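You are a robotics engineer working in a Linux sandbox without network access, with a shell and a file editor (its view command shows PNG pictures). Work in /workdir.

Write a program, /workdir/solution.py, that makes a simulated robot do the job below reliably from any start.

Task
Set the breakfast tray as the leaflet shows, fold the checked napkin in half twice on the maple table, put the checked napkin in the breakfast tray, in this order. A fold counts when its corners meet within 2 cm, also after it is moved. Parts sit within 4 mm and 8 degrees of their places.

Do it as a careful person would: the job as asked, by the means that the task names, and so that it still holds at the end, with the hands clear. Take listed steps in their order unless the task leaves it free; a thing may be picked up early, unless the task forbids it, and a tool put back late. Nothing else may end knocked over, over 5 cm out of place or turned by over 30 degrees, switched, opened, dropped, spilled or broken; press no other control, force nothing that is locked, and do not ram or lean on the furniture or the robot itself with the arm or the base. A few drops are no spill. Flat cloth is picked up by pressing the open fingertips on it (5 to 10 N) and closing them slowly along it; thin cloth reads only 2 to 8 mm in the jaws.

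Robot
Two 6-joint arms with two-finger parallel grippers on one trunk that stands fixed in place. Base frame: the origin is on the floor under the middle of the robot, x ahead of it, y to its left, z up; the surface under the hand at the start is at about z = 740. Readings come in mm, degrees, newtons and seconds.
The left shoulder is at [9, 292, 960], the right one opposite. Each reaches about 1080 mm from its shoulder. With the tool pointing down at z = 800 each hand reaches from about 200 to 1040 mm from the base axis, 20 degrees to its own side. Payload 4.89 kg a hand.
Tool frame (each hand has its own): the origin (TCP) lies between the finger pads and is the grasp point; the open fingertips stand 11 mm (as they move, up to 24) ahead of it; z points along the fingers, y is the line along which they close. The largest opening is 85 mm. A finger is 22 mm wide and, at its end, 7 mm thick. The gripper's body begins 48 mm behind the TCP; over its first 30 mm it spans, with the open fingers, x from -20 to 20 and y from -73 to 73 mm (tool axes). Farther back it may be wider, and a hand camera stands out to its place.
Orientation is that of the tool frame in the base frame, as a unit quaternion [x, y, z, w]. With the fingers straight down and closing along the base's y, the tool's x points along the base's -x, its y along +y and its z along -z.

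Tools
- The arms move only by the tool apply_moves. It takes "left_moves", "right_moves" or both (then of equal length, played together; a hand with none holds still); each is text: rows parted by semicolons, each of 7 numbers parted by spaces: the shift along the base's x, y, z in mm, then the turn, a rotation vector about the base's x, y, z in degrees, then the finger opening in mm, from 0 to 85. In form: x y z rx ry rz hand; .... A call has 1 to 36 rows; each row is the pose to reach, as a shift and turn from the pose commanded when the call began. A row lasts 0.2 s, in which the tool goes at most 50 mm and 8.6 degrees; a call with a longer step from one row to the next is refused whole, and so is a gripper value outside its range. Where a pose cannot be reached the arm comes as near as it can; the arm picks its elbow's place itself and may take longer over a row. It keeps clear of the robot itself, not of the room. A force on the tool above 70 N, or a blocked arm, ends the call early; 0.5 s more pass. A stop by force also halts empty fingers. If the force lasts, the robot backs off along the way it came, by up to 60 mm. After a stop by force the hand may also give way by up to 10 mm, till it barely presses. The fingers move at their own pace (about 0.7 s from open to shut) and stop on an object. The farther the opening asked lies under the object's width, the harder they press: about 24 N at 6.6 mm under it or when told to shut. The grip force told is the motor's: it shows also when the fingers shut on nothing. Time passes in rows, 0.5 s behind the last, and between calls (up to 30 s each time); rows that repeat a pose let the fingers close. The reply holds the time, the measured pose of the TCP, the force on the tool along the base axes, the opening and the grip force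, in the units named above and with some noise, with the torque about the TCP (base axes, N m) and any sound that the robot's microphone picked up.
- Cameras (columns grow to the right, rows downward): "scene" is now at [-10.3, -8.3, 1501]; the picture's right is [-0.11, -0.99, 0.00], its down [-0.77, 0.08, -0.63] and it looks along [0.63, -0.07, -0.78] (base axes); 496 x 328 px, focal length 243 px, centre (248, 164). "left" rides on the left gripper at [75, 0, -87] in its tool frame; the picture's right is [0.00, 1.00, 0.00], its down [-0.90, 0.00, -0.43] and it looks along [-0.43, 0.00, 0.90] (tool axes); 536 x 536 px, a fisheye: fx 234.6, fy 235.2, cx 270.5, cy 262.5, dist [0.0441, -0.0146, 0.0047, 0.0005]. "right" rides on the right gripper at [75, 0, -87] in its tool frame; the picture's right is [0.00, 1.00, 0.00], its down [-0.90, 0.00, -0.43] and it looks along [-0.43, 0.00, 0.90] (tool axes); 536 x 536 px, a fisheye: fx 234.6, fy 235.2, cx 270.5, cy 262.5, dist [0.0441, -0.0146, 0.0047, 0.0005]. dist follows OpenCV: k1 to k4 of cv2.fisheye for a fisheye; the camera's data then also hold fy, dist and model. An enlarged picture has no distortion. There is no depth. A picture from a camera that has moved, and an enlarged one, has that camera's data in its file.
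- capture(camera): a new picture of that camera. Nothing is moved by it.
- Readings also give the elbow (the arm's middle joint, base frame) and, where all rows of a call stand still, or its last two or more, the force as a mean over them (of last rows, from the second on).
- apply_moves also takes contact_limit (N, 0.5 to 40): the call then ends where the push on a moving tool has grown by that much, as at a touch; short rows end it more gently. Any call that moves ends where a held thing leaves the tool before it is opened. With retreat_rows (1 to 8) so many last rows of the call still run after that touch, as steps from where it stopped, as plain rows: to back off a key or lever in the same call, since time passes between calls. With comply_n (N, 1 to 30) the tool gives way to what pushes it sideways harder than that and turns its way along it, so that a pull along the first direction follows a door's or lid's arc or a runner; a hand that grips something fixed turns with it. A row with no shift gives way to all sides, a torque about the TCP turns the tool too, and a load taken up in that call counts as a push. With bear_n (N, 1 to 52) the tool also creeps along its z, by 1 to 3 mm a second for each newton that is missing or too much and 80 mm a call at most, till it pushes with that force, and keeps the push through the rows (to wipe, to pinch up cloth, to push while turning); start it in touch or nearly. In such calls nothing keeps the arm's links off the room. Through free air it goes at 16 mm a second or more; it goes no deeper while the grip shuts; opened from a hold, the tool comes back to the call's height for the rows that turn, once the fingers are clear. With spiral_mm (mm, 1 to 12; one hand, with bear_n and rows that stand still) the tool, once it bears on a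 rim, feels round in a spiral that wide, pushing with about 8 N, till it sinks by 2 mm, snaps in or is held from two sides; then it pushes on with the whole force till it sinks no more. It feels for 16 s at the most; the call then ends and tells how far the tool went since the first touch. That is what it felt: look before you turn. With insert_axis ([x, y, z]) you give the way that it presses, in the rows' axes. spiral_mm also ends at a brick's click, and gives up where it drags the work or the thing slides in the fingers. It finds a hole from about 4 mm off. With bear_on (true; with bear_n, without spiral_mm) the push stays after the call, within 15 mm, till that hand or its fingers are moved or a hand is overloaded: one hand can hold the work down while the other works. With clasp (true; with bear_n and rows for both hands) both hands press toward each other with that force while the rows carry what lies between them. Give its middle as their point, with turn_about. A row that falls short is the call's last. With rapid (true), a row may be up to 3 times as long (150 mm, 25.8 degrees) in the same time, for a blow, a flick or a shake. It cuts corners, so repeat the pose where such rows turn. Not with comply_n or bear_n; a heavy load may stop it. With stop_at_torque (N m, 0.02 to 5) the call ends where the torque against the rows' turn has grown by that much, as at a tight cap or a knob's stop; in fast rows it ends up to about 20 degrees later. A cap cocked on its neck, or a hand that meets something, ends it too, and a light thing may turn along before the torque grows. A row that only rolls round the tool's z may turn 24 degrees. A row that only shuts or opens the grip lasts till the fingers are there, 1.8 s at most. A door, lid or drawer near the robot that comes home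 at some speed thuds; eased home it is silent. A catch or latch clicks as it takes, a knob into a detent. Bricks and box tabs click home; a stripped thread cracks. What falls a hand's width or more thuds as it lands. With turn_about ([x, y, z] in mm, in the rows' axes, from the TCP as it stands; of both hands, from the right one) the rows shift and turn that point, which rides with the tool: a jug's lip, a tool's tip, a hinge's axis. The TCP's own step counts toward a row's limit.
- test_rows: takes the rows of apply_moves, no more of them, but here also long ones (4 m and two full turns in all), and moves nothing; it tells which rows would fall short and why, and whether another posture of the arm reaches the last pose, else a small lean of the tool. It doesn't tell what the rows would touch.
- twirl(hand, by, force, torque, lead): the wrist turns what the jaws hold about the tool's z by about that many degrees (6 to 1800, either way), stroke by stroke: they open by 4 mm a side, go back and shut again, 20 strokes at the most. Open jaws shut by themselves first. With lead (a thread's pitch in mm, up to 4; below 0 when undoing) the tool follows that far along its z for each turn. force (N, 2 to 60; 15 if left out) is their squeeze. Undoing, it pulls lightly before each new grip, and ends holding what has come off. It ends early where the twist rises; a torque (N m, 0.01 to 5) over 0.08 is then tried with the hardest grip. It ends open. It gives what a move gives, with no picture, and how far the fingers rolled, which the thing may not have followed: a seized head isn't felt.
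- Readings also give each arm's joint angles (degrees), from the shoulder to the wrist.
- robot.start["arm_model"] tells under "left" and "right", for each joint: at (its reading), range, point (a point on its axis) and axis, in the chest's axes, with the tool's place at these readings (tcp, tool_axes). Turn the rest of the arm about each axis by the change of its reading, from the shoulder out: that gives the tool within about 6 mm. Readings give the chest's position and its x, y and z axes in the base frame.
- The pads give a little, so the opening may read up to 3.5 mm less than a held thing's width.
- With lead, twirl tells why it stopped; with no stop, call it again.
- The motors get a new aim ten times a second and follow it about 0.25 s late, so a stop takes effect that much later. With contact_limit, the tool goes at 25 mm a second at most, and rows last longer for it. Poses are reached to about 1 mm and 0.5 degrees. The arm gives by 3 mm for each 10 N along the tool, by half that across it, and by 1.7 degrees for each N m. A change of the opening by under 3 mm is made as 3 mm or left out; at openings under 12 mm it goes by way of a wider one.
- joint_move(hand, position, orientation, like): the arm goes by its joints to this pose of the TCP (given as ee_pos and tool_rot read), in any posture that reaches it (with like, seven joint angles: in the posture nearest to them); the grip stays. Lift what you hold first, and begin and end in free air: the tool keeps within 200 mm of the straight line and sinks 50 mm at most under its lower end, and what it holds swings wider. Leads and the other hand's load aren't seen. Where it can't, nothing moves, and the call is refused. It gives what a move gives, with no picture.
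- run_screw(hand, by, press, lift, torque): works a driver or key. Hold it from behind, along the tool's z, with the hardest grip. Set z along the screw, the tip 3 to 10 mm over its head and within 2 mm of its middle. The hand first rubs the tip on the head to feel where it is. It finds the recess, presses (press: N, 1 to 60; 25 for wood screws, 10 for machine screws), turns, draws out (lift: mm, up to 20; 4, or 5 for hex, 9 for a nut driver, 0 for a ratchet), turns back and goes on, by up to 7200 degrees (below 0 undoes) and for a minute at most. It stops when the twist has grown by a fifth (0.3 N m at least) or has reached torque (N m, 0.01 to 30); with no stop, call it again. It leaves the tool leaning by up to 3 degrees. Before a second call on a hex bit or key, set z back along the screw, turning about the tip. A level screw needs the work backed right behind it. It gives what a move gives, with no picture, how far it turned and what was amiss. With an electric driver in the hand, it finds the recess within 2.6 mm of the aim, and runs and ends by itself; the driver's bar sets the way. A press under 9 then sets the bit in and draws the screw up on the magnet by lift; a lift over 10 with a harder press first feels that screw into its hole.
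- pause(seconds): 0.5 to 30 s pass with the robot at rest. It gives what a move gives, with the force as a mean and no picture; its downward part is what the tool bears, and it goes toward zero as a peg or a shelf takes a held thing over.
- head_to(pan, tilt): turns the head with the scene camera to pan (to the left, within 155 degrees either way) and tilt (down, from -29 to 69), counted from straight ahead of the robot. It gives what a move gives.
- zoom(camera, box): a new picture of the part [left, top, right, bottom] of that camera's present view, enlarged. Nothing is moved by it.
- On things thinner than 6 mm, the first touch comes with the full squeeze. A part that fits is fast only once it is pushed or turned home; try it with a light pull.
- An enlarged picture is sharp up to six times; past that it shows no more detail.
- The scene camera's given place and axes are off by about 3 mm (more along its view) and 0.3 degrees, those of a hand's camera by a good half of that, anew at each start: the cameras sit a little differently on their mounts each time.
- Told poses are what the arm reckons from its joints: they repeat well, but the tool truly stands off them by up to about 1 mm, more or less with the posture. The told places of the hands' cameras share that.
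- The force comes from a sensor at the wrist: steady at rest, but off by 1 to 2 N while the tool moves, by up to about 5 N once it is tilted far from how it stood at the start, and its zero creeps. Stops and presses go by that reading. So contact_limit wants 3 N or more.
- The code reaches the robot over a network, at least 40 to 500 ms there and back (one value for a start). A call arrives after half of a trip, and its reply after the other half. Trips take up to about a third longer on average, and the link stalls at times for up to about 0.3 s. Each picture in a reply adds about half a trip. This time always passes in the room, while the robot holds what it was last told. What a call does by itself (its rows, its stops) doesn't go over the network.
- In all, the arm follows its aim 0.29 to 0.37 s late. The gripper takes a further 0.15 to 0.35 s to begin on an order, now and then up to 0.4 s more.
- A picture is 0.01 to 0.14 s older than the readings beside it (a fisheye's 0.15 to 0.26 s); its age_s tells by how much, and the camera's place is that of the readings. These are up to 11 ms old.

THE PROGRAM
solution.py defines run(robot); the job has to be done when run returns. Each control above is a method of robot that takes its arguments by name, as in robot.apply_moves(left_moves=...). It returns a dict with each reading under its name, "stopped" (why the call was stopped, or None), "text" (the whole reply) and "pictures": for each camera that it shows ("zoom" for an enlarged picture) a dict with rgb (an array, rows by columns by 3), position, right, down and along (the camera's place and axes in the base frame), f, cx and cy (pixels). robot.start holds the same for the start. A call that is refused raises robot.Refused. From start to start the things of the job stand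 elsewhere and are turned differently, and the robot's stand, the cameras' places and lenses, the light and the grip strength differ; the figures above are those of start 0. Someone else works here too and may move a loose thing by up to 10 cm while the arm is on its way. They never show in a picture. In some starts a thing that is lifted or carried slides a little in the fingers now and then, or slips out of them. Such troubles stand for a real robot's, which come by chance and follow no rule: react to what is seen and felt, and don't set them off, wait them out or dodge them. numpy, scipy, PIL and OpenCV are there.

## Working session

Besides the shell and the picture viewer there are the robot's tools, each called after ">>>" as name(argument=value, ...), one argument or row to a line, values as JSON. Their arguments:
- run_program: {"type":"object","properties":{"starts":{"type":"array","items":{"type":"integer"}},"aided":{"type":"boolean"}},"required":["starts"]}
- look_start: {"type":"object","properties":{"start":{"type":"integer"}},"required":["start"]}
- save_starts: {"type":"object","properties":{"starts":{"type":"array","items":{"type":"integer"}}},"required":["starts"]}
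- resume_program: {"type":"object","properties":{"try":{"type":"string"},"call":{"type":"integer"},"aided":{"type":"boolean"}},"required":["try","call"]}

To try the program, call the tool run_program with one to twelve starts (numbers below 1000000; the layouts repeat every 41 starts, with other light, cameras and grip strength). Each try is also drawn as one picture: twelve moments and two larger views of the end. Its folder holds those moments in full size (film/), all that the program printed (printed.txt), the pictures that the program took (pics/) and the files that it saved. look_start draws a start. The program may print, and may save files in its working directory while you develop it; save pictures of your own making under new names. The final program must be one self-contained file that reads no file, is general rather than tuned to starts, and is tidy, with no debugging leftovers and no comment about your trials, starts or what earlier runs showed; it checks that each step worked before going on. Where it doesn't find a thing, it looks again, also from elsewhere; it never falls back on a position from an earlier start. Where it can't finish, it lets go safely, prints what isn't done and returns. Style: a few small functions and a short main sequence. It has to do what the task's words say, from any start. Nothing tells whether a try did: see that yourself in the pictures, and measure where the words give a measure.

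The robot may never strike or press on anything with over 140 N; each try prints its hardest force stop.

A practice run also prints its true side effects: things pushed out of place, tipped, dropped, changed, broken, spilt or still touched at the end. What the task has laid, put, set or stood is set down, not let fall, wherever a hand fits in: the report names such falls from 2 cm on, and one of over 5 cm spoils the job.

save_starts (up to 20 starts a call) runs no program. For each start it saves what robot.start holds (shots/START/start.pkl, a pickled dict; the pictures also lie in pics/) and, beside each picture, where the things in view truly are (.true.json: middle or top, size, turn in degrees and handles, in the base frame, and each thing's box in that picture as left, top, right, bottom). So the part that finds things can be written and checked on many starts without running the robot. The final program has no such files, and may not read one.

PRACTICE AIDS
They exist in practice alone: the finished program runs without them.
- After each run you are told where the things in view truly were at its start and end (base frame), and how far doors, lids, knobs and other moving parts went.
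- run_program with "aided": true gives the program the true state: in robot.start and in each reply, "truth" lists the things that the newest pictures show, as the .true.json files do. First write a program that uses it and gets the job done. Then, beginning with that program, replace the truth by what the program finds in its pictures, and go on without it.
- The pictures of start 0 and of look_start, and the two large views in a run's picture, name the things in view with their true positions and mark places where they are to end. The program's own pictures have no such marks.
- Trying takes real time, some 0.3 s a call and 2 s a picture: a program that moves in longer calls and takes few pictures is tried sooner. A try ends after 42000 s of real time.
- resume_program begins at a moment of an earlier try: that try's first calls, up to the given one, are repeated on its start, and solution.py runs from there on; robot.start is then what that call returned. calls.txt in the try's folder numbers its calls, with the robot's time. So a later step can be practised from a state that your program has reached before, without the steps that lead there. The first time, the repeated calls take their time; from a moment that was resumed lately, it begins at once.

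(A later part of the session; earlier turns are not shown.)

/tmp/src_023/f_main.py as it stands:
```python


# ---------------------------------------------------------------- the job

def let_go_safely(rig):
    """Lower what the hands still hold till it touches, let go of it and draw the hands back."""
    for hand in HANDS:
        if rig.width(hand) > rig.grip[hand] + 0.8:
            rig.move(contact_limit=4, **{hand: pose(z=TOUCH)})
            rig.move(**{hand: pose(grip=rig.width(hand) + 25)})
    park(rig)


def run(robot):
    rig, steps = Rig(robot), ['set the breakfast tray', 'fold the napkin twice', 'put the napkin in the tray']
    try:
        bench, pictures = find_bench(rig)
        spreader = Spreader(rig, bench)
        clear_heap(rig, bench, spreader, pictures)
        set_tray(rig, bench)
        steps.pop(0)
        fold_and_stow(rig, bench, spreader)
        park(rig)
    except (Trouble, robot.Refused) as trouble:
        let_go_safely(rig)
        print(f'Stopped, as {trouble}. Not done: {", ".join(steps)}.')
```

```bash
cd /workdir && cat src/a_base.py src/d_act.py
```

```text
"""Set the breakfast tray, fold the checked napkin twice and lay it in the tray."""
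from dataclasses import dataclass, field, replace
from itertools import permutations, product

import cv2
import numpy as np
from scipy import ndimage, signal
from scipy.optimize import least_squares
from scipy.spatial.transform import Rotation

HANDS = ('left', 'right')
SIGN = {'left': 1, 'right': -1}
KEEP = np.nan
TABLE = 740.0           # height of the table top
TOUCH = TABLE + 24.5    # height of the TCP when nearly shut fingertips rest on the table
ARM_BASE = {'left': np.array([60.0, 420.0]), 'right': np.array([60.0, -420.0])}
PARK = {'left': (400, 480), 'right': (400, -600)}
HIGH = 1065.0           # height of a parked hand


class Trouble(Exception):
    """A step cannot be finished."""


# ---------------------------------------------------------------- plane geometry

def unit(v):
    return np.asarray(v, float) / np.linalg.norm(v)


def perp(v):
    return np.array([-v[1], v[0]])


def heading(degrees):
    return np.array([np.cos(np.radians(degrees)), np.sin(np.radians(degrees))])


def bearing(v):
    return float(np.degrees(np.arctan2(v[1], v[0])))


def wrap(value, period):
    return (value + period / 2) % period - period / 2


def dist(a, b):
    return float(np.linalg.norm(np.subtract(a, b)))


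# ---------------------------------------------------------------- arms and cameras

def pose(xy=(KEEP, KEEP), z=KEEP, yaw=KEEP, tilt=KEEP, lean=KEEP, grip=KEEP):
    """A hand's way point; what is left out stays as it is.

    The fingers point down and close across the heading `yaw`. `tilt` swings them toward that
    heading, `lean` swings them to its left. The camera sits on the side opposite the heading.
    """
    return np.array([xy[0], xy[1], z, yaw, tilt, lean, grip], float)


def attitude(p):
    return Rotation.from_euler('ZXY', [p[3], p[5], 180 - p[4]], degrees=True)


def aim(point, back, yaw, tilt, grip=KEEP, lean=0.0):
    """The way point from which the fingers point at a place, `back` mm away."""
    way = pose(point[:2], point[2], yaw, tilt, lean, grip)
    way[:3] -= attitude(way).apply([0, 0, back])
    return way


def finger_length(opening):
    """How far the fingertips stand ahead of the TCP."""
    return float(np.interp(opening, (0, 41, 60, 72, 85), (TOUCH - TABLE, 23.5, 20.5, 16.7, 11)))


def easy_yaw(hand, xy, yaw):
    """Of the two headings that close the fingers along the same line, the one that suits the arm."""
    outward = bearing(xy - ARM_BASE[hand])
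    return outward + wrap(yaw - outward, 180)


def project(picture, points):
    d = np.asarray(points, float) - picture['position']
    x, y, z = d @ picture['right'], d @ picture['down'], d @ picture['along']
    if picture.get('model') == 'fisheye':
        radius = np.hypot(x, y) + 1e-9
        angle = np.arctan2(radius, z)
        scale = angle * np.polyval([*picture['dist'][::-1], 1], angle ** 2) / radius
    else:
        scale = 1 / np.maximum(z, 1e-3)
    return np.stack([picture['cx'] + picture['f'] * x * scale,
                     picture['cy'] + picture.get('fy', picture['f']) * y * scale], -1)


class Rig:
    """The robot, driven by absolute way points."""

    def __init__(self, robot):
        self.robot, self.reply = robot, robot.start
        self.yaw = {hand: 0.0 for hand in HANDS}
        self.grip = {hand: min(85.0, self.width(hand)) for hand in HANDS}
        self.cameras = dict(robot.start['pictures'])
        self.mounted = {hand: (self.position(hand), self.rotation(hand)) for hand in HANDS}
        self.offset = {camera: np.zeros(3) for camera in (*HANDS, 'scene')}

    def position(self, hand):
        return np.array(self.reply[hand + '_ee_pos'], float)

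    def rotation(self, hand):
        return Rotation.from_quat(self.reply[hand + '_tool_rot'])

    def width(self, hand):
        return self.reply[hand + '_gripper_width']

    def pose(self, hand):
        upright = self.rotation(hand) * Rotation.from_euler('Y', -180, degrees=True)
        yaw, lean, tilt = upright.as_euler('ZXY', degrees=True)
        yaw = self.yaw[hand] + wrap(yaw - self.yaw[hand], 360)
        return np.array([*self.position(hand), yaw, -tilt, lean, self.grip[hand]])

    def move(self, step=40, left=None, right=None, **options):
        """Take one hand or both through way points; tells why the move stopped early, if it did."""
        ways = {hand: np.atleast_2d(way) for hand, way in zip(HANDS, (left, right)) if way is not None}
        rapid = options.get('rapid')
        paths = {hand: [self.pose(hand)] for hand in ways}
        for k in range(max(map(len, ways.values()))):
            legs = {hand: np.nan_to_num((way[k] if k < len(way) else pose()) - paths[hand][-1])
                    for hand, way in ways.items()}
            count = max(max(np.linalg.norm(leg[:3]) / step, np.abs(leg[3:6]).sum() / (20 if rapid else 8))
                        for leg in legs.values())
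            count = max(1, int(np.ceil(count)))
            for hand, leg in legs.items():
                start = paths[hand][-1]
                paths[hand] += [start + leg * (i + 1) / count for i in range(count)]
                if rapid:
                    paths[hand].append(start + leg)
        for first in range(1, len(next(iter(paths.values()))), 36):
            stopped = self.send({hand: path[first:first + 36] for hand, path in paths.items()}, options)
            if stopped:
                return stopped
        return None

    def travel(self, **ways):
        """A quick move through free air."""
        return self.move(step=100, rapid=True, **ways)

    def insist(self, step=40, **ways):
        """A move that goes on to its last way point when it is cut short, as by a slip."""
        if self.move(step, **ways):
            self.move(step, **{hand: np.atleast_2d(way)[-1] for hand, way in ways.items()})

    def rows(self, paths):
        rows = {}
        for hand, path in paths.items():
            origin, back, turn, table = self.position(hand), self.rotation(hand).inv(), np.zeros(3), []
            for way in path:
                short = (attitude(way) * back).as_rotvec(degrees=True)
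                turn = min(short, short * (1 - 360 / max(np.linalg.norm(short), 1)), key=lambda v: dist(v, turn))
                table.append((*(way[:3] - origin), *turn, np.clip(np.nan_to_num(way[6], nan=self.grip[hand]), 0, 85)))
            rows[hand + '_moves'] = '; '.join(' '.join(f'{v:.2f}' for v in row) for row in table)
        return rows

    def reaches(self, **paths):
        return 'fall short' not in self.robot.test_rows(**self.rows(paths))['text']

    def send(self, paths, options):
        self.reply = self.robot.apply_moves(**self.rows(paths), **options)
        for hand, path in paths.items():
            self.yaw[hand], self.grip[hand] = path[-1][3], path[-1][6]
        return self.reply['stopped']

    def capture(self, camera):
        self.cameras[camera] = self.robot.capture(camera=camera)['pictures'][camera]
        if camera in HANDS:
            self.mounted[camera] = self.position(camera), self.rotation(camera)
        return self.cameras[camera]

    def camera(self, name):
        """A camera's data at its present place."""
        data = dict(self.cameras[name])
        if name in HANDS:
            origin, rotation = self.mounted[name]
            turn = self.rotation(name) * rotation.inv()
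            data.update({axis: turn.apply(np.array(data[axis])) for axis in ('right', 'down', 'along')})
            data['position'] = self.position(name) + turn.apply(data['position'] - origin)
        return data

    def zoom(self, camera, xy, half, z=TABLE):
        """An enlarged picture of a level square."""
        data = self.camera(camera)
        seen = project(data, [(xy[0] + a, xy[1] + b, z) for a in (-half, half) for b in (-half, half)])
        size = np.array(data['rgb'].shape[1::-1])
        low = np.clip(seen.min(0), 0, size - 24)
        high = np.clip(seen.max(0), low + 24, size)
        picture = dict(self.robot.zoom(camera=camera, box=[int(v) for v in (*low, *high)])['pictures']['zoom'])
        offset = self.offset[camera]
        picture['position'] = picture['position'] + (self.rotation(camera).apply(offset) if camera in HANDS else offset)
        return picture

    def tiles(self, camera, xy, half, z=TABLE):
        """The same in four quarters, for more detail."""
        steps = (-half / 2, half / 2)
        return [self.zoom(camera, (xy[0] + a, xy[1] + b), half / 2 + 12, z) for a in steps for b in steps]


# ---------------------------------------------------------------- top views

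def blur(image, sigma):
    return cv2.GaussianBlur(np.asarray(image, np.float32), (0, 0), sigma)


def morph(mask, operation, radius):
    disc = cv2.getStructuringElement(cv2.MORPH_ELLIPSE, (2 * int(radius) + 1,) * 2)
    return cv2.morphologyEx(mask.astype(np.uint8), operation, disc) > 0


def away(mask):
    return cv2.distanceTransform((~mask).astype(np.uint8), cv2.DIST_L2, 5)


def largest(mask, weight=None):
    labels, count = ndimage.label(mask)
    if not count:
        return mask
    return labels == 1 + np.argmax(ndimage.sum(mask if weight is None else weight, labels, range(1, count + 1)))


class Top:
    """Pictures laid on a level plane; rows run along x, columns along y.

    `light`, `red` and `yellow` are logarithms of the brightness and of two colour ratios, less
    their values on the bare table, so they depend neither on exposure nor on colour cast.
    """

    def __init__(self, pictures, centre, half, z=TABLE + 2, scale=1.0):
        self.z, self.scale, self.origin = z, scale, np.asarray(centre[:2], float) - half
        self.eye = np.asarray(pictures[0]['position'])
        steps = np.arange(int(2 * half / scale)) * scale
        grid = np.broadcast_arrays(self.origin[0] + steps[:, None], self.origin[1] + steps[None, :], float(z))
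        total = weight = 0
        for picture in pictures:
            u, v = np.moveaxis(project(picture, np.stack(grid, -1)) - 0.5, -1, 0).astype(np.float32)
            rows, columns = picture['rgb'].shape[:2]
            share = np.clip(np.minimum(np.minimum(u, columns - 1 - u), np.minimum(v, rows - 1 - v)), 0, 40)
            total = total + share[..., None] * cv2.remap(np.ascontiguousarray(picture['rgb']), u, v, cv2.INTER_LINEAR)
            weight = weight + share
        self.seen = weight > 0
        self.rgb = total / np.maximum(weight, 1e-6)[..., None]
        level = np.clip(blur(self.rgb, 1) / 255, 0.02, 0.985)
        r, g, b = np.moveaxis(np.log(level) - 0.18 * np.log(1 - level ** 4), -1, 0)
        rough = blur(np.abs(blur(g - b, 2) - blur(g - b, 8)), 6)
        plain = self.seen & (rough < 0.035) & (g - b > 0.15)
        plain = plain if plain.any() else np.ones_like(plain)
        bare = plain & (r > np.percentile(r[plain], 80) - 0.25)
        self.light, self.red, self.yellow = (c - np.median(c[bare]) for c in (r, r - g, g - b))

    def world(self, cells):
        return self.origin + np.asarray(cells, float) * self.scale

    def at(self, image, xy):
        cells = (np.asarray(xy) - self.origin) / self.scale
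        flat = cells.reshape(-1, 2).T
        return ndimage.map_coordinates(np.asarray(image, np.float32), flat, order=1).reshape(cells.shape[:-1])


# ---------------------------------------------------------------- handling the napkin

GAPE = 42.0             # opening at the start of a pinch
REACH = GAPE / 2 + 9    # a pinch is centred this far inside the hem, so both fingertips stand on the cloth
MARGIN = 15.0           # and this far from the corner beside it
SPINE = 8.0             # or this far from a crease, so the fingers take the crease itself
NEAREST = 113.0         # least distance between the two hands
HANG = 300.0            # height from which the napkin hangs free
JUT = 24.0              # how far the folded napkin stands out over the table's edge to be gripped
SCOOP = 50.0            # the fingers come at it there this far turned to their hand's own side
ASKEW = 14.0            # the napkin lies this far turned the other way, so it droops less
ASIDE = 118.0           # and at least this far from the middle, where the arm has room
LEANING = 445.0         # a hand can lean back toward the trunk from this far ahead
THIN = 4.6              # a pinch of few layers reads less than this
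STACK = 2.6             # four layers, gripped by their faces, read more than this
PRESS = 4.0             # force with which fingertips flatten or slide the cloth


@dataclass
class Hold:
    """Two pinches on one border, in the order that has the cloth on the left.

    Each is a place and the border's direction there. `corners` holds, in the same order,
    the napkin's corner at each pinch, or None.
    """
    places: tuple
    directions: tuple
    corners: tuple
    merit: float

    @property
    def span(self):
        return dist(*self.places)

    @property
    def turn(self):
        """Heading from the border into the cloth."""
        return float(wrap(bearing(self.places[0] - self.places[1]) - 90, 360))

    @property
    def straight(self):
        """Whether it is at two well seen corners with a straight side between them."""
        chord = unit(self.places[1] - self.places[0])
        return (all(self.corners) and max(corner.flaw for corner in self.corners) < ROUGH
                and self.span > SIDE - 80 and min(way @ chord for way in self.directions) > 0.92)

    @property
    def promise(self):
        skew = max(abs(wrap(bearing(way) - self.turn - 90, 180)) for way in self.directions)
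        flaws = sum(corner.flaw for corner in self.corners if corner)
        return self.merit + 100 * self.straight - 0.2 * abs(self.turn) - skew - flaws

    def feasible(self, cloth, bench):
        return all(bench.free(place, perp(along)) and cloth.covers(place + np.outer((-10, 20), perp(along))).all()
                   for place, along in zip(self.places, self.directions))


def grip_place(corner, along, inward):
    """Where a corner is pinched, by its side `along`."""
    return corner.tip + (MARGIN + corner.lack) * along + (REACH + min(corner.lack, 4)) * inward


def side_hold(a, b, merit):
    """The hold at two corners, each by that of its sides which leads toward the other."""
    sides = [max(((c.first, c.second), (c.second, c.first)), key=lambda side: side[0] @ (other.tip - c.tip))
             for c, other in ((a, b), (b, a))]
    return Hold((grip_place(a, *sides[0]), grip_place(b, *sides[1])), (sides[0][0], -sides[1][0]), (a, b), merit)


def side_holds(cloth):
    """Holds at two neighbouring corners, or, on a napkin that lies well open, at both ends of a long hem."""
    found = [side_hold(a, b, 300) for a, b in permutations(cloth.corners, 2)
             if (cloth.yellow_hems(a) - cloth.yellow_hems(b)) % 2 and 160 < dist(a.tip, b.tip) < SIDE + 12
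             and perp(b.tip - a.tip) @ (cloth.centre - a.tip) > 0]
    for hem in cloth.hems if cloth.openness > 0.53 else ():
< truncated lines 343-365 >
...place, other)[::way], (way * along, border)[::way], (corner, None)[::way],
                                  merit - 2 * abs(angles[k]) - abs(dist(place, other) - 138) / 2))
    return found


def tips(cloth, bench):
    """Places to lift the napkin by with one hand: how promising each is, and the way into the cloth from it."""
    options = [(dist(c.tip, cloth.centre) + 110 - 4 * c.flaw, c.tip + 45 * c.inward, c.inward) for c in cloth.corners]
    ring = cloth.outline
    for tip, before, after in zip(ring[::3], np.roll(ring, 12, 0)[::3], np.roll(ring, -12, 0)[::3]):
        inward = perp(unit(after - before))
        if cloth.covers(tip + 45 * inward):
            options.append((dist(tip, cloth.centre) + ((before + after) - 2 * tip) @ inward - 50, tip + 30 * inward, inward))
    return [(promise, spot, inward) for promise, spot, inward in options
            if bench.free(spot, inward) and dist(spot, ARM_BASE['right']) < 890]


def look_down(rig, xy, half=230):
    """Look at a square of the table with the right hand's camera."""
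    rig.travel(left=pose(PARK['left'], HIGH, 0, 0, 0, 85), right=pose(xy + (50, 0), TABLE + 1.9 * half, 0, 0, 0, 85))
    return see_cloth(rig.tiles('right', xy, half), xy, half)


def fingers_at(xy, height, yaw, tilt=0.0, lean=0.0):
    """The way point that has the tips of nearly shut fingers at a height above the table."""
    return aim(np.array([*xy, TABLE + height]), TOUCH - TABLE, yaw, tilt, lean=lean)


def abreast(middle, span, height, turn=0.0):
    """Way points for two hands that hold a border, cameras outward. They lean apart where the wrists would meet."""
    tilt = max(0.0, NEAREST + 120 * np.sin(np.radians(turn)) ** 2 - span) / 9
    side = heading(turn + 90) * span / 2
    return {'left': fingers_at(middle + side, height, turn - 90, tilt),
            'right': fingers_at(middle - side, height, turn + 90, tilt)}


def together(steps):
    return {hand: [step[hand] for step in steps] for hand in steps[0]}


def raised(ways, height, grip=KEEP):
    return {hand: np.r_[way[:2], way[2] + height, way[3:6], grip] for hand, way in ways.items()}


def stroke(rig, hands, start, end, force):
    """Let a push on the table build up, then move the fingers at an even pace.

    The slight rocking keeps the rows at their normal length.
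    """
    def row(hand, opening, rock):
        way = rig.pose(hand)
        return pose(z=way[2] + finger_length(opening) - finger_length(start), yaw=way[3] + 0.6 * rock, grip=opening)

    openings = [start, start, *np.linspace(start, end, int(abs(end - start) / 5) + 1)]
    rig.move(bear_n=force, **{hand: [row(hand, gap, k % 2 == 0) for k, gap in enumerate(openings)] for hand in hands})


def pinch(rig, ways, clearance, force):
    """Press open fingertips on the cloth and close them."""
    rig.move(**together([raised(ways, 45, GAPE), raised(ways, clearance)]))
    rig.move(contact_limit=4, **raised(ways, -13))
    stroke(rig, ways, GAPE, 0, force)


def unpinch(rig, hands):
    """Undo a pinch: the fingertips press lightly and draw the ridge flat as they open."""
    rig.move(contact_limit=3, **{hand: pose(z=TOUCH - 8) for hand in hands})
    stroke(rig, hands, 0, GAPE, PRESS)
    rig.move(step=30, **{hand: pose(z=TOUCH + 70) for hand in hands})


def let_go(rig, hands):
    rig.move(**{hand: pose(grip=GAPE) for hand in hands})
    rig.move(step=30, **{hand: pose(z=TOUCH + 110) for hand in hands})


def holding(rig):
    return [hand for hand in HANDS if rig.grip[hand] < 1 and rig.width(hand) > 0.8]


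def grasp(rig, ways, forces=(7, 10)):
    """Pinch, and again more firmly, till every hand feels cloth."""
    missed = ways
    for force in forces:
        pinch(rig, missed, 9, force)
        missed = {hand: way for hand, way in missed.items() if hand not in holding(rig)}
        if not missed:
            return True
        unpinch(rig, missed)
    return False


def trail_out(rig, lane, hand, side):
    """Trail the napkin along the table from the place that one hand holds; it starts on the given side."""
    other = HANDS[hand == 'left']
    start, end = (lane + (130, y * side) for y in (210, -210))
    rig.insist(**{hand: pose(z=TOUCH + 300), other: [pose(z=HIGH, grip=85), pose(PARK[other], HIGH, 0, 0, 0)]})
    rig.insist(**{hand: [fingers_at(start, 350, 0), pose(), fingers_at(end, 10, 0)]})
    unpinch(rig, [hand])


def lift_by_tip(rig, lane, options):
    """Trail the napkin out with the right hand, by the best of some places where the fingers get few layers."""
    if not options:
        raise Trouble('the napkin lies where the fingers cannot get at it')
    for spare in (1, 0):
        _, spot, inward = max(options, key=lambda option: option[0])
        options = [option for option in options if dist(option[1], spot) > 70]
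        yaw = easy_yaw('right', spot, bearing(inward) - 90)
        ways = {'right': fingers_at(spot, 0, yaw)}
        rig.travel(**raised(ways, 150, GAPE))
        pinch(rig, ways, 24, 7)
        if holding(rig) and (rig.width('right') < THIN or not spare or not options):
            return trail_out(rig, lane, 'right', np.sign(inward @ heading(yaw + 90)))
        let_go(rig, ['right'])
        if not options:
            break


def approach(rig, hold):
    """How both hands can stand over a hold, turned its way or the opposite way, and the way points to it."""
    middle = np.mean(hold.places, 0)
    for turn, order in ((hold.turn, (0, 1)), (wrap(hold.turn + 180, 360), (1, 0))):
        ways = abreast(middle, hold.span, 0, turn)
        for hand, k in zip(HANDS, order):
            ways[hand][3] += wrap(bearing(hold.directions[k]) - ways[hand][3], 180)
        steps = [abreast(middle, 340, 220), abreast(middle, 290, 190, turn), raised(ways, 110, GAPE), ways]
        if abs(turn) < 105 and rig.reaches(**together(steps)):
            return turn, steps
    return None


def lay_sideways(rig, lane, hold, turn):
    """Trail the napkin along the front edge with the held corner in front, so that a whole side comes to lie there.

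    Tells where the napkin should be now.
    """
    side = 1 if hold.corners[0] else -1
    final = 85 * side * (1 if turn == hold.turn else -1)
    middle, depth = np.mean(hold.places, 0), lane[0] + 60 + hold.span / 2
    start, end = (np.array([depth, side * y - 40 * np.sign(final)]) for y in (190, -190))
    rig.insist(**together([abreast(middle, hold.span, 250, turn)]
                          + [abreast(middle + k * (start - middle), hold.span, 335, turn + k * (0.8 * final - turn))
                             for k in (0, 0.2, 0.4, 0.6, 0.8, 1, 1, 1)]))
    rig.insist(step=30, **abreast(end, hold.span, 10, final))
    unpinch(rig, holding(rig))
    return end + (55, side * 125)


def hoist(rig, lane, hold, turn):
    """Lift the napkin by a side till it hangs and draw the hands apart till the side is taut; tells their distance."""
    start, end = np.mean(hold.places, 0), lane + (80, 0)
    taut = SIDE - sum(abs((place - corner.tip) @ way) for place, way, corner in zip(hold.places, hold.directions, hold.corners))
    span = taut if taut < hold.span + 10 else hold.span
    rig.insist(**together([abreast(start + k * (end - start), hold.span + k * (span - hold.span),
                                   130 + k * (HANG - 130), turn * (1 - k)) for k in np.linspace(0, 1, 5)]))
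    if span < taut and len(holding(rig)) == 2:
        if rig.move(step=2.5, contact_limit=4, **abreast(end, taut, HANG)):
            return dist(rig.position('left'), rig.position('right')) - 6
    return taut


def draw_on(rig, lane, stance, depth):
    """Draw the lower half of the hanging napkin onto the table over the front edge, which smooths it."""
    rig.insist(**together([stance(lane + (-10, 0), HANG), stance(lane + (-10, 0), 185)]))
    rig.insist(step=28, **together([stance(lane + (x, 0), z) for x, z in ((140, 185), (210, 105), (depth, 105))]))


def lay_down(rig, lane, stance):
    """Leave the held border on the napkin, well behind the one that lies in front."""
    rig.insist(step=30, **together([stance(lane + (x, 0), z) for x, z in ((230, 100), (205, 50), (168, 14))]))
    unpinch(rig, HANDS)


def trailing_corners(rig, middle, length, flaw):
    """The two corners that lie on the table near a place while the opposite border is held; the left one first."""
    tips = []
    for hand, first_side in (('left', heading(-90)), ('right', heading(0))):
        guess = middle + (0, SIGN[hand] * length / 2)
        cloth = see_cloth([rig.zoom(hand, guess, 90)], guess, 90)
        corner = cloth and cloth.outer_corner(guess, first_side)
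        if not corner or corner.flaw > flaw:
            return None
        tips.append(np.array([cloth.vertex(corner)[0], corner.tip[1]]))
    return tips if abs(dist(*tips) - length) < flaw + 2 else None


def lay_out(rig, lane, stance, length, depth, flaws):
    """Draw the hanging napkin onto the table, and anew while its lower corners do not lie true; tells where they lie."""
    for attempt, flaw in enumerate(flaws):
        if attempt:
            rig.insist(**together([stance(lane + (x, 0), HANG) for x in (depth - 90, 40)]))
        draw_on(rig, lane, stance, depth)
        if len(holding(rig)) < 2:
            break
        if tips := trailing_corners(rig, lane + (depth - 170, 0), length, flaw):
            return tips
    return None


def fold_over(rig, stance, tips):
    """Bring the held corners down on two lying ones."""
    middle, turn = np.mean(tips, 0), bearing(tips[0] - tips[1]) - 90
    rig.insist(step=20, **together([stance(middle + x * heading(turn), z, turn)
                                    for x, z in ((120, 95), (60, 55), (REACH - 2, 25), (REACH - 2, 10))]))


def slip_out(rig, hand, outward):
    """Let go of a corner that is held by its faces: the finger on top opens, the other is drawn out from under it."""
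    way = rig.pose(hand)
    across = attitude(way).apply([0, 1, 0])
    opened = way[:3] - 7 * across * np.sign(across[:2] @ outward)
    rig.move(**{hand: pose(opened[:2], opened[2], grip=14)})
    rig.move(step=10, **{hand: [pose(opened[:2] + d * outward, opened[2] + z) for d, z in ((0, 0), (18, 3), (30, 22))]})
    rig.move(**{hand: pose(z=way[2] + 100, lean=0)})


def neat(cloth, length, width, slack):
    """The corners of the napkin if it lies as a rectangle of that size."""
    if cloth is None:
        return None
    corners, stray = cloth.box()
    sides = sorted(dist(corners[k].tip, corners[k + 1].tip) for k in range(2))
    return corners if max(abs(sides[1] - length), abs(sides[0] - width), stray) < slack else None


def slide(rig, spot, yaw, goal, turned):
    """Press two fingertips on the folded napkin and slide it, to the front first, where nothing is in the way."""
    ways = {'right': fingers_at(spot, 0, yaw)}
    rig.travel(**raised(ways, 90, 80))
    rig.move(**raised(ways, 4))
    rig.move(contact_limit=3, **raised(ways, -20))
    bend = (min(spot[0], goal[0] + 40), spot[1])
    rig.move(step=12, bear_n=PRESS, right=[pose(spot), pose(bend), pose(goal, yaw=turned)])
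    rig.move(step=30, right=pose(z=TOUCH + 60))


def push_to_edge(rig, hand, edge, corners, jut):
    """Slide the folded napkin till the near corner that a hand is to take juts out.

    Tells where that corner and the one behind it are, and where along x the edge runs.
    """
    side, skew, width, measured = SIGN[hand], -ASKEW * SIGN[hand], None, False
    for _ in range(5):
        inward = max((corner.first for corner in corners), key=lambda way: way[0])
        tips = np.array([corner.tip for corner in corners])
        far, width = tips[np.argmax(tips @ (inward - side * perp(inward)))], width or np.ptp(tips @ inward)
        tip = far - width * inward
        if measured and abs(edge - tip[0] - jut) < 4 and side * tip[1] > ASIDE - 10:
            return tip, far, edge
        goal, ahead = np.array([edge - jut, side * ASIDE]), heading(skew)
        slide(rig, tip + 75 * inward + side * 70 * perp(inward), bearing(inward),
              goal + 75 * ahead + side * 70 * perp(ahead), skew)
        length = np.ptp(tips @ perp(inward))
        cloth = look_down(rig, goal + 70 * ahead + side * length / 2 * perp(ahead), 60 + length / 2)
        corners = neat(cloth, length, width - 3, 14)
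        if not corners:
            break
        edge, measured = see_edge(cloth, edge), True
    return None


def under(hand, xy, height, lean, opening):
    """The way point of a leaning hand that has its lower fingertip at a place."""
    side = SIGN[hand]
    way = pose(xy, TABLE + height, side * (SCOOP - 90), 0, side * lean, opening)
    way[:3] -= attitude(way).apply([0, -side * opening / 2, finger_length(opening)])
    return way


def take_corner(rig, hand, tip, edge, least):
    """Grip a jutting corner by its faces; tells where the fingertips are, if what they hold is thick enough."""
    ahead, spot = heading(SIGN[hand] * SCOOP), np.array([edge - 11.5, tip[1] + SIGN[hand] * 19])
    for lean in (55, 50, 45, 40):
        steps = [under(hand, spot, 110, 0, 75)] + [under(hand, spot - back * ahead, z, lean, 75)
                                                   for back, z in ((20, 50), (42, 10), (42, -30), (14, -34))]
        if rig.reaches(**{hand: steps}):
            break
    rig.travel(**{hand: steps[:2]})
    rig.move(step=25, **{hand: steps[2:]})
    for _ in range(3):
        rise = [under(hand, spot - (out, 0), z, lean, opening)
                for out, z, opening in [(0, -30, 72), *np.linspace((0, -18, 56), (3, 2, 33), 4)]]
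        if not rig.move(contact_limit=4, **{hand: rise}):
            break
        spot = spot - (4, 0)
    spot = spot - (3, 0)
    rig.move(**{hand: [under(hand, spot, 2, lean, opening) for opening in (22, 11, 0)]})
    if rig.width(hand) > least:
        return spot
    rig.move(**{hand: under(hand, spot, 0, lean, 30)})
    rig.move(step=25, **{hand: [under(hand, spot - 45 * ahead, 0, lean, 30), under(hand, spot, 110, 0, 30)]})
    return None


def lay_in_tray(rig, tray):
    """Trail the hanging napkin across the tray's floor, away from the block and the same face up as it lay.

    The hand leans back at the end as far as the arm allows, so the corner is not bent.
    """
    length, floor = SIDE / 2 ** 0.5 - 24, FLOOR - TABLE
    ahead = outward(tray.middle)
    turns = [wrap(tray.yaw + a - ahead + 120, 360) - 120 for a in (45, 135)]
    for lean, turn in product((40, 25, 0), sorted(turns, key=abs)):
        back, yaw = heading(ahead + turn), ahead + turn + 90 - ASKEW
        ways = [fingers_at(tray.middle + (share * length - 72) * back, floor + height, yaw, lean=-lean * slant)
                for share, height, slant in ((1.1, HANG, 0), (1.1, length + 15, 0), (0.3, 0.25 * length, 0.8), (0, 9, 1))]
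        if rig.reaches(right=ways):
            break
    rig.insist(step=30, right=[*ways[:2], pose(), pose()])
    rig.insist(step=20, right=ways[2:])
    slip_out(rig, 'right', heading(yaw + 90))
```

```bash
cd /workdir && cat src/e_napkin.py src/f_main.py
```

```text
# ---------------------------------------------------------------- the napkin's steps

def find_napkin(rig, xy, half):
    """The whole napkin in one view; it is looked for at a place first, then all over the table."""
    for _ in range(4):
        cloth = look_down(rig, xy, half)
        if cloth and np.abs(cloth.outline - xy).max() < half - 6:
            return cloth
        cloth = cloth or see_cloth(survey(rig), MIDDLE, 700, scale=2.0)
        if cloth:
            xy, half = (cloth.outline.min(0) + cloth.outline.max(0)) / 2, 250
    raise Trouble('the napkin is not to be seen')


def take(rig, steps):
    """Pinch the napkin with both hands and lift it a little; tells whether both hold it."""
    rig.travel(**together(steps[:-1]))
    if grasp(rig, steps[-1]):
        rig.move(**raised(steps[-1], 130))
    if len(holding(rig)) < 2:
        rig.insist(**raised(steps[-1], 20))
        let_go(rig, HANDS)
    return len(holding(rig)) == 2


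def swing(rig, lane, hold, turn, flaw):
    """Lay the napkin out from the side that is held, folded in half if it hangs true; tells whether it was folded."""
    span = hoist(rig, lane, hold, turn)

    def stance(middle, height, turn=0.0):
        return abreast(middle, span, height, turn)

    if len(holding(rig)) == 1:
        hand, = holding(rig)
        trail_out(rig, lane, hand, SIGN[hand] * (1 if turn == hold.turn else -1))
        return False
    if not hold.straight or turn != hold.turn or span < SIDE - 55 or max(c.flaw for c in hold.corners) > flaw:
        draw_on(rig, lane, stance, 230)
    elif tips := lay_out(rig, lane, stance, SIDE, 210, (flaw - 2, flaw)):
        fold_over(rig, stance, [tip + 2 * corner.lack * np.array([-1, SIGN[hand]])
                                for hand, tip, corner in zip(HANDS, tips, hold.corners)])
        unpinch(rig, HANDS)
        return True
    lay_down(rig, lane, stance)
    return False


class Spreader:
    """Opens the napkin bit by bit till it can be folded, and changes its ways when they lead nowhere."""

    def __init__(self, rig, bench):
        self.rig, self.bench, self.dice, self.history = rig, bench, np.random.default_rng(0), []

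    def tired_of(self, step, times):
        return self.history[-times:] == [step] * times

    def trail(self, cloth):
        chance = 40 + 70 * self.history[-4:].count('trail')
        options = [(promise + self.dice.uniform(0, chance), *rest) for promise, *rest in tips(cloth, self.bench)]
        self.history.append('trail')
        lift_by_tip(self.rig, self.bench.lane, options)

    def choose(self, cloth):
        """The most promising hold that both hands can reach, and how they get to it."""
        options = []
        if self.bench.tray.depth(cloth.centre) < 0 and cloth.openness > 0.3 and not self.tired_of('miss', 3):
            options += [] if self.tired_of('swing', 4) or cloth.openness < 0.45 else side_holds(cloth)
            options += [] if self.tired_of('lay', 4) else corner_holds(cloth)
        options = [hold for hold in options if hold.feasible(cloth, self.bench)]
        chance = 150 if self.tired_of('miss', 1) else 10
        options.sort(key=lambda hold: -hold.promise - self.dice.uniform(0, chance))
        while options:
            hold = options[0]
            if way_in := approach(self.rig, hold):
                return hold, *way_in
            options = [other for other in options if dist(other.places, hold.places) > 40]
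        return None

    def step(self, cloth):
        """Handle the napkin once; tells whether that folded it, and where it should be now."""
        rig, lane, choice = self.rig, self.bench.lane, self.choose(cloth)
        if choice is None:
            self.trail(cloth)
            return False, lane + (130, 0)
        hold, turn, steps = choice
        if not take(rig, steps):
            self.history.append('miss')
            return False, cloth.centre
        if not all(hold.corners):
            self.history.append('lay')
            return False, lay_sideways(rig, lane, hold, turn)
        self.history.append('swing')
        return swing(rig, lane, hold, turn, min(10 + self.history.count('swing'), 15)), lane + (130, 0)


def clear_heap(rig, bench, spreader, pictures):
    """Trail the crumpled napkin to the front of the table, where it is out of the way of the parts."""
    heap = see_cloth(pictures, MIDDLE, 700, scale=2.0)
    view = heap.centre if heap else MIDDLE, 150
    for _ in range(5):
        cloth = find_napkin(rig, *view)
        if cloth.centre[0] < bench.front[0] + 200:
            bench.front[0] = see_edge(cloth, bench.front[0])
            return
        spreader.trail(cloth)
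        view = bench.lane + (130, 0), 250
    raise Trouble('the napkin cannot be drawn out')


def draw_aside(rig, edge, corners):
    """Slide the once folded napkin along the front edge to where the left hand can take its right end."""
    centre = np.mean([corner.tip for corner in corners], 0)
    shift = np.array([min(0.0, edge + 125 - centre[0]), ASIDE + SIDE / 2 - centre[1]])
    along = max((corner.first for corner in corners), key=lambda way: way[1])
    if shift[1] < 30:
        return corners
    slide(rig, centre + 90 * along, bearing(along) - 90, centre + shift + (0, 90), 0)
    return neat(look_down(rig, centre + shift, 190), SIDE, HALF, 15)


def take_end(rig, tip, far, edge):
    """Take the end of the once folded napkin: the open corners by their faces, the crease in a pinch.

    Tells the places of the two grips, if both hold.
    """
    rig.travel(right=pose((edge + 200, -200), TOUCH + HANG, 90))
    near = take_corner(rig, 'left', tip, edge, 0.8)
    if near is None:
        return None
    inward = unit(far - tip)
    crease, yaw = far - SPINE * inward + REACH * perp(inward), bearing(inward) + 180
    ways = {'right': fingers_at(crease, 0, yaw)}
    rig.travel(right=[fingers_at(crease + (60, 0), 220, yaw), raised(ways, 110, GAPE)['right']])
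    if grasp(rig, ways, (7, 10, 10)):
        return near, crease
    slip_out(rig, 'left', -heading(SCOOP))
    return None


def fold_again(rig, bench, corners):
    """Make the second fold, in the gap between the trays; tells whether it was made, and where the napkin should be."""
    corners = draw_aside(rig, bench.front[0], corners)
    jutting = corners and push_to_edge(rig, 'left', bench.front[0], corners, JUT)
    grips = jutting and take_end(rig, *jutting)
    if not grips:
        return False, np.array([bench.front[0] + 90, ASIDE + SIDE / 2])
    tip, far, edge = jutting
    inward, width = unit(far - tip), dist(far, tip)
    margin, reach = (grips[0] - tip) @ inward, (grips[0] - tip) @ perp(inward)

    def stance(middle, height, turn=0.0):
        side, aloft = heading(turn + 90), np.clip((height - 25) / 75, 0, 1)
        left = middle + (width / 2 - margin) * side + (reach + 4 - REACH + 14 * aloft) * heading(turn)
        return {'left': fingers_at(left, height + 1 + (42 - reach) * aloft, turn - 90, 25, 45 * (1 - aloft)),
                'right': fingers_at(middle - (width / 2 - SPINE) * side, height, turn + 90,
                                    12 * abs(np.sin(np.radians(turn))))}

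    lane, depth = np.array([edge, bench.front[1] - 25]), max(225, LEANING + 160 - edge)
    start, end, turn = np.mean(grips, 0) + (50, 20), lane + (80, 0), bearing(inward) + 90
    rig.insist(step=30, **together([stance(start + k * (end - start), 130 + k * (HANG - 130), turn * (1 - k))
                                    for k in np.linspace(0, 1, 5)]))
    corner, crease = (lay_out(rig, lane, stance, width, depth, (16, 19, 22))
                      or [lane + (depth - 178, y) for y in (width / 2, -width / 2)])
    across = unit(corner - crease)
    goal = corner + 0.7 * (HALF - 5 - dist(corner, crease)) * across
    fold_over(rig, stance, [goal, goal - width * across])
    unpinch(rig, ['right'])
    slip_out(rig, 'left', -heading(rig.pose('left')[3] + 90))
    return True, lane + (depth - 105, 0)


def stow(rig, bench, corners, attempt):
    """Carry the twice folded napkin to the tray by its open corner; tells where the napkin should be now."""
    centre = np.mean([corner.tip for corner in corners], 0)
    if bench.tray.depth(centre) > 0:
        slide(rig, centre, outward(centre), bench.tray.middle, outward(centre))
        return bench.tray.middle
    jutting = push_to_edge(rig, 'right', bench.front[0], corners, JUT + 3 + 5 * min(attempt, 2))
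    spot = take_corner(rig, 'right', jutting[0], jutting[2], STACK if attempt < 3 else 0.8) if jutting else None
    if spot is None:
        return np.array([bench.front[0] + 70, -ASIDE - SIDE / 4])
    ahead = heading(-SCOOP)
    rig.insist(step=25, right=[under('right', spot + 25 * ahead, 70, 35, 0),
                               fingers_at(spot + 110 * ahead, 200, 90 - SCOOP), pose(z=TOUCH + HANG)])
    lay_in_tray(rig, bench.tray)
    return bench.tray.middle


def in_tray(rig, bench, corners):
    find_tray_again(rig, bench)
    return min(bench.tray.depth(corner.tip) for corner in corners) > 0


def fold_and_stow(rig, bench, spreader, progress):
    """Go on from whatever state the napkin is seen in, till it lies in the tray, folded twice."""
    place, attempt = bench.lane + (130, 0), 0
    for _ in range(60):
        folds = progress.folds
        cloth = find_napkin(rig, place, (250, 210, 150)[folds])
        corners = folds and attempt < 6 and neat(cloth, SIDE / folds + folds, HALF, 13)
        if not corners:
            progress.folds = 0
            progress.folds, place = spreader.step(cloth)
        elif folds == 1:
            folded, place = fold_again(rig, bench, corners)
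            progress.folds += folded
        elif in_tray(rig, bench, corners):
            return
        else:
            place = stow(rig, bench, corners, attempt)
        attempt = attempt + 1 if corners and progress.folds == folds else 0
    raise Trouble('the napkin does not yield to the hands')


# ---------------------------------------------------------------- the job

@dataclass
class Progress:
    tray_set: bool = False
    folds: int = 0

    def steps_left(self):
        steps = 'set the breakfast tray', 'fold the napkin twice', 'put the napkin in the tray'
        return steps[self.tray_set + (self.folds == 2):]


def let_go_safely(rig):
    """Lower what the hands still hold till it touches, let go of it and draw the hands back."""
    for hand in HANDS:
        if rig.width(hand) > rig.grip[hand] + 0.8:
            rig.move(contact_limit=4, **{hand: pose(z=TOUCH)})
            rig.move(**{hand: pose(grip=rig.width(hand) + 25)})
    park(rig)


def run(robot):
    rig, progress = Rig(robot), Progress()
    try:
        bench, pictures = find_bench(rig)
        spreader = Spreader(rig, bench)
        clear_heap(rig, bench, spreader, pictures)
        set_tray(rig, bench)
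        progress.tray_set = True
        fold_and_stow(rig, bench, spreader, progress)
        park(rig)
    except (Trouble, robot.Refused) as trouble:
        let_go_safely(rig)
        print(f'Stopped, as {trouble}. Not done: {", ".join(progress.steps_left())}.')
```

```bash
cd /workdir && cat src/c_see.py; sed -n 70,105p src/d_act.py
```

```text
# ---------------------------------------------------------------- seeing the napkin

SIDE = 293.0    # length of the napkin's side
HALF = 142.5    # its width when folded; the crease takes up a little
CHECK = 33.5    # period of its pattern
BORDER = 4.4    # a hem runs this far outside the middle of a stripe
WHOLE = 7.5     # the tip of a corner that lies flat is nearer than this to the outline
ROUGH = 20.0    # the same measure for a corner that is only guessed at
ACROSS = np.linspace(2, 2 + CHECK, 16, endpoint=False)


@dataclass
class Corner:
    """A square corner; the cloth lies between its side `first` and the side left of that.

    `flaw` is how much of its tip is missing, as when it is curled.
    """
    tip: np.ndarray
    first: np.ndarray
    flaw: float = 0.0

    @property
    def second(self):
        return perp(self.first)

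    @property
    def inward(self):
        return unit(self.first + self.second)

    @property
    def lack(self):
        """How far its tip has drawn back along either side."""
        return 0.7 * max(0.0, self.flaw - 5)


@dataclass
class Hem:
    """A straight piece of the napkin's own border, with the cloth on its left."""
    start: np.ndarray
    end: np.ndarray
    quality: float

    @property
    def along(self):
        return unit(self.end - self.start)

    @property
    def length(self):
        return dist(self.start, self.end)


def cloth_mask(top):
    """Where the napkin is. Its colours lie on one curve from white to yellow; wood is redder."""
    lit = top.seen & (top.light > -1.3)
    tint = np.clip(top.yellow, -0.3, 0.7)
    curve = np.array([-0.23, 0.36, -0.055])
    dots = morph(lit & (top.yellow > 0.26) & (top.red - np.polyval(curve, tint) < 0.07), cv2.MORPH_OPEN, 2 / top.scale)
    dots &= largest(away(dots) * top.scale < 24, dots)
    if dots.sum() * top.scale ** 2 < 400:
        return None
    gap = away(dots) * top.scale
    core = morph(dots, cv2.MORPH_CLOSE, 20 / top.scale) & lit
    curve[1:] += np.polyfit(tint[core], (top.red - np.polyval(curve, tint))[core], 1)
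    shade = top.light - blur(top.light * dots, 14 / top.scale) / (blur(dots, 14 / top.scale) + 1e-12)
    features = np.dstack([70 + 900 * (top.red - np.polyval(curve, tint)),
                          120 + 150 * np.minimum(top.yellow, -0.22), 120 + 25 * np.clip(shade, -3, 0.2)])
    labels = np.where((gap > 32) | ~top.seen, cv2.GC_BGD, cv2.GC_PR_BGD).astype(np.uint8)
    labels[core | (lit & (gap < 24) & (features[..., 0] < 88) & (shade > -0.3))] = cv2.GC_PR_FGD
    labels[morph(dots, cv2.MORPH_ERODE, 2 / top.scale) | morph(core, cv2.MORPH_ERODE, 10 / top.scale)] = cv2.GC_FGD
    box = ndimage.find_objects((gap < 48).astype(int))[0]
    part = np.ascontiguousarray(labels[box])
    cv2.setRNGSeed(0)
    cv2.grabCut(np.ascontiguousarray(features[box].clip(0, 255).astype(np.uint8)), part, None,
                np.zeros((1, 65)), np.zeros((1, 65)), 2, cv2.GC_INIT_WITH_MASK)
    labels[box] = part
    return ndimage.binary_fill_holes(largest(morph(labels & 1, cv2.MORPH_OPEN, 2 / top.scale)))


def straight_runs(outline, tolerance=4.0, least=45):
    count, ring, runs, last = len(outline), np.vstack([outline, outline]), [], 0
    for first in range(count):
        last, grew = max(last, first + 2), False
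        while last + 1 < first + count:
            chord = ring[first:last + 2] - ring[first]
            if np.abs(chord @ perp(chord[-1])).max() >= tolerance * np.linalg.norm(chord[-1]):
                break
            last, grew = last + 1, True
        if grew and dist(ring[last], ring[first]) >= least:
            runs.append(ring[first:last + 1])
    return runs


def hem_offset(wave):
    """How far a hem lies from the line at which the phase of the stripes was taken."""
    return wrap(np.angle(wave) * CHECK / (2 * np.pi) - BORDER, CHECK / 2)


class Cloth:
    """The napkin in a top view: its outline, hems and corners."""

    def __init__(self, top, mask):
        self.top, self.mask = top, mask.astype(np.float32)
        self.pattern = np.clip(1 - np.exp(-top.yellow - 0.24), 0, 0.62)
        self.pattern /= np.percentile(self.pattern[mask], 90)
        self.centre = top.world(np.argwhere(mask).mean(0))
        self.openness = mask.sum() * (top.scale / SIDE) ** 2
        self.outline = self.trace(mask)
        self.hems = self.find_hems()
        self.corners = self.find_corners()

    def trace(self, mask, spacing=3.0):
        contour = max(cv2.findContours(mask.astype(np.uint8), cv2.RETR_EXTERNAL, cv2.CHAIN_APPROX_NONE)[0], key=len)
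        ring = self.top.world(ndimage.gaussian_filter1d(contour[:, 0, ::-1].astype(float), 2, axis=0, mode='wrap'))
        if cv2.contourArea(ring.astype(np.float32), oriented=True) < 0:
            ring = ring[::-1]
        ring = np.vstack([ring, ring[:1]])
        run = np.r_[0, np.cumsum(np.linalg.norm(np.diff(ring, axis=0), axis=1))]
        return np.stack([np.interp(np.arange(0, run[-1], spacing), run, c) for c in ring.T], 1)

    def covers(self, xy):
        return self.top.at(self.mask, xy) > 0.5

    def gap(self, xy):
        return np.linalg.norm(self.outline - xy, axis=1).min()

    def weave(self, origin, along, lengths, depths=ACROSS):
        """Complex amplitudes of the stripes that run along a strip and of those that cross it."""
        strip = self.top.at(self.pattern, origin + lengths[:, None, None] * along + depths[None, :, None] * perp(along))
        strip = (strip - strip.mean()) / 0.16
        return (np.mean(strip * np.exp(2j * np.pi * depths / CHECK)[None, :]),
                np.mean(strip * np.exp(2j * np.pi * lengths / CHECK)[:, None]))

    def hem_along(self, run):
        """The hem that a straight run of the outline follows; None where it is a mere fold."""
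        middle = run[2:-2].mean(0)
        along = np.linalg.svd(run[2:-2] - middle, full_matrices=False)[2][0]
        along *= np.sign(along @ (run[-1] - run[0]))
        lengths = np.arange((run[0] - middle) @ along, (run[-1] - middle) @ along, 2.0)
        waves = {turn: self.weave(middle, heading(bearing(along) + turn), lengths)[0] for turn in range(-10, 11)}
        turn = max(waves, key=lambda t: abs(waves[t]))
        wave = waves[turn]
        if abs(wave) < 0.55 or abs(hem_offset(wave)) > 4 or abs(np.radians(turn)) * np.ptp(lengths) > 9:
            return None
        along = heading(bearing(along) + turn)
        line = middle + perp(along) * hem_offset(wave) + np.arange(lengths[0] - 25, lengths[-1] + 25)[:, None] * along
        line = line[largest(self.covers(line + 7 * perp(along)) & ~self.covers(line - 9 * perp(along)))]
        return Hem(line[0], line[-1], abs(wave)) if len(line) > 40 else None

    def corner_at(self, guess, first_side):
        """The napkin's own corner near a place, if the cloth lies flat there, left of `first_side`."""
        sides = [heading(bearing(first_side) + turn) for turn in range(-12, 13, 2)]
        x = max(sides, key=lambda side: np.abs(self.weave(guess, side, ACROSS)).sum())
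        y, waves = perp(x), np.array(self.weave(guess, x, ACROSS))
        if np.abs(waves).min() < 0.55 or np.abs(hem_offset(waves)).max() > 5.5:
            return None
        corner = guess + y * hem_offset(waves[0]) + x * hem_offset(waves[1])
        out = np.arange(10, 45, 3.0)[:, None]
        inside, outside = (self.covers(corner + np.vstack([out * x + d * y, out * y + d * x])).mean() for d in (6, -6))
        return Corner(corner, x, self.gap(corner)) if inside > 0.9 and outside < 0.1 else None

    def find_corners(self):
        """The napkin's own corners: those seen as such, and those where two hems would meet."""
        found = [self.corner_at(*end) for hem in self.hems for end in ((hem.start, hem.along), (hem.end, perp(hem.along)))]
        for before, after in permutations(self.hems, 2):
            if perp(before.along) @ after.along > 0.95:
                tip = before.end + before.along * np.linalg.solve(np.c_[before.along, after.along], after.start - before.end)[0]
                if max(dist(tip, before.end), dist(tip, after.start)) < 50:
                    found.append(Corner(tip, after.along, max(WHOLE, self.gap(tip))))
        kept = []
        for corner in filter(None, found):
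            if all(dist(corner.tip, known.tip) > 20 for known in kept):
                kept.append(corner)
        return kept

    def yellow_hems(self, corner):
        """How many of a corner's hems run along a yellow stripe; that differs by one between neighbouring corners."""
        offsets = np.angle(self.weave(corner.tip, corner.first, ACROSS)) * CHECK / (2 * np.pi) - BORDER
        return int(np.sum(np.abs(wrap(offsets, CHECK)) < CHECK / 4))

    def rough_corner(self, hem, way):
        """Where the cloth ends along a hem's line, behind its start (1) or past its end (-1), taken as a corner."""
        along, inward = way * hem.along, perp(hem.along)
        known = [corner for corner in self.corners if dist(corner.tip, (hem.start, hem.end)[way < 0]) < 50]
        if known:
            return known[0]
        steps = np.mgrid[-220:30:3, -12:36:3].reshape(2, -1).T
        tips = (hem.start, hem.end)[way < 0] + steps @ np.array([along, inward])
        room = self.covers(tips[:, None] + np.array([(4, 28), (14, 4), (34, 4), (14, 52)]) @ np.array([along, inward])).all(1)
        return Corner(tips[np.argmin(np.where(room, steps @ (1, 1.3), np.inf))], along if way > 0 else inward, ROUGH)

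    def outer_corner(self, guess, first_side):
        """The square corner of the outline near a place, whether hems or folds make it."""
        ring, outward = self.outline, -unit(first_side + perp(first_side))
        near = np.linalg.norm(ring - guess, axis=1) < 70
        if not near.any():
            return None
        ring = np.roll(ring, -np.argmax(np.where(near, ring @ outward, -np.inf)), 0)
        ahead, behind = ring[4:22], ring[-21:-3]

        def misfit(x):
            offsets = np.r_[ahead @ perp(x) - np.median(ahead @ perp(x)), behind @ x - np.median(behind @ x)]
            return np.abs(offsets).mean()

        x = min((heading(bearing(first_side) + turn) for turn in range(-25, 26)), key=misfit)
        tip = x * np.median(behind @ x) + perp(x) * np.median(ahead @ perp(x))
        return Corner(tip, x, self.gap(tip)) if misfit(x) < 4 else None

    def vertex(self, corner):
        """The outline's own tip at a corner; a raised hem, which shifts the corner's sides, does not mislead it."""
        spread = np.linalg.norm(self.outline - corner.tip, axis=1)
        return self.outline[np.argmin(self.outline @ corner.inward + 10 * np.maximum(spread - 40, 0))] - 2.5 * corner.inward

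    def box(self):
        """The corners of the rectangle that fits the outline best, and how far most of the outline strays from it."""
        ring, tangents = self.outline, np.roll(self.outline, -3, 0) - np.roll(self.outline, 3, 0)
        tangents = tangents @ (1, 1j)
        yaw = np.degrees(np.angle(np.sum(tangents ** 4))) / 4
        sides = [heading(yaw + 90 * k) for k in range(4)]
        lines = [np.median(ring[np.abs(np.angle(tangents / (side @ (1, 1j)))) < np.pi / 4] @ perp(side)) for side in sides]
        depth = np.min([ring @ perp(side) - line for side, line in zip(sides, lines)], 0)
        return ([Corner(perp(sides[k]) * lines[k] + perp(sides[k - 1]) * lines[k - 1], sides[k]) for k in range(4)],
                np.percentile(np.abs(depth), 92))

    def find_hems(self):
        found, kept = filter(None, map(self.hem_along, straight_runs(self.outline))), []
        for hem in sorted(found, key=lambda h: -h.length * min(h.quality, 0.9)):
            middle = (hem.start + hem.end) / 2
            if not any(k.along @ hem.along > 0.9 and 0 < (middle - k.start) @ k.along < k.length for k in kept):
                kept.append(hem)
        return kept


def see_edge(cloth, guess):
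    """Where along x the table's front edge runs, from the step in brightness and colour beside the napkin."""
    top = cloth.top
    band = np.abs(top.origin[0] + np.arange(len(top.light)) * top.scale - guess) < 22
    bare = ~morph(cloth.mask, cv2.MORPH_DILATE, 12)[band].any(0) & top.seen[band].all(0)
    if not band.any() or bare.sum() * top.scale < 40:
        return guess
    step = sum(np.abs(np.median(np.gradient(image[:, bare], axis=0), axis=1)) for image in (top.light, top.red, top.yellow))
    return top.world((np.argmax(blur(step[:, None], 1)[:, 0] * band), 0))[0]


def see_cloth(pictures, centre, half, z=TABLE + 2, scale=1.0):
    top = Top(pictures, centre, half, z, scale)
    mask = cloth_mask(top)
    return Cloth(top, mask) if mask is not None and mask.sum() * scale ** 2 > 1500 else None


def side_holds(cloth):
    """Holds at two neighbouring corners, or, on a napkin that lies well open, at both ends of a long hem."""
    found = [side_hold(a, b, 300) for a, b in permutations(cloth.corners, 2)
             if (cloth.yellow_hems(a) - cloth.yellow_hems(b)) % 2 and 160 < dist(a.tip, b.tip) < SIDE + 12
             and perp(b.tip - a.tip) @ (cloth.centre - a.tip) > 0]
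    for hem in cloth.hems if cloth.openness > 0.53 else ():
        a, b = cloth.rough_corner(hem, 1), cloth.rough_corner(hem, -1)
        if hem.length > 80 and SIDE - 75 < dist(a.tip, b.tip) < SIDE + 12:
            found.append(side_hold(a, b, 225 + hem.length / 4))
    return found


def corner_holds(cloth):
    """Holds at a corner, or else at the end of a hem, and at a place of the outline half a side away."""
    ends = [(corner, way, 200 if corner.flaw < WHOLE else 170) for corner in cloth.corners for way in (1, -1)]
    for hem in cloth.hems if cloth.openness > 0.48 else ():
        ends += [(Corner(tip, first, ROUGH), way, dist(tip, cloth.centre) - 100)
                 for tip, first, way in ((hem.start, hem.along, 1), (hem.end, perp(hem.along), -1)) if hem.length > 135]
    ring, found = cloth.outline, []
    tangents = np.roll(ring, -6, 0) - np.roll(ring, 6, 0)
    for corner, way, merit in ends:
        along, inward = (corner.first, corner.second)[::way]
        offsets = (ring - corner.tip) @ (along + 1j * inward)
        angles, place = np.angle(offsets, deg=True), grip_place(corner, along, inward)
        for k in np.flatnonzero((-10 < angles) & (angles < 30) & (np.abs(np.abs(offsets) - 145) < 25))[::3]:
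            border = unit(tangents[k])
            other = ring[k] + REACH * perp(border)
            if way * border @ along > 0.8 and 108 < dist(place, other) < 150:
                found.append(Hold((place, other)[::way], (way * along, border)[::way], (corner, None)[::way],
                                  merit - 2 * abs(angles[k]) - abs(dist(place, other) - 138) / 2))
    return found


def tips(cloth, bench):
```

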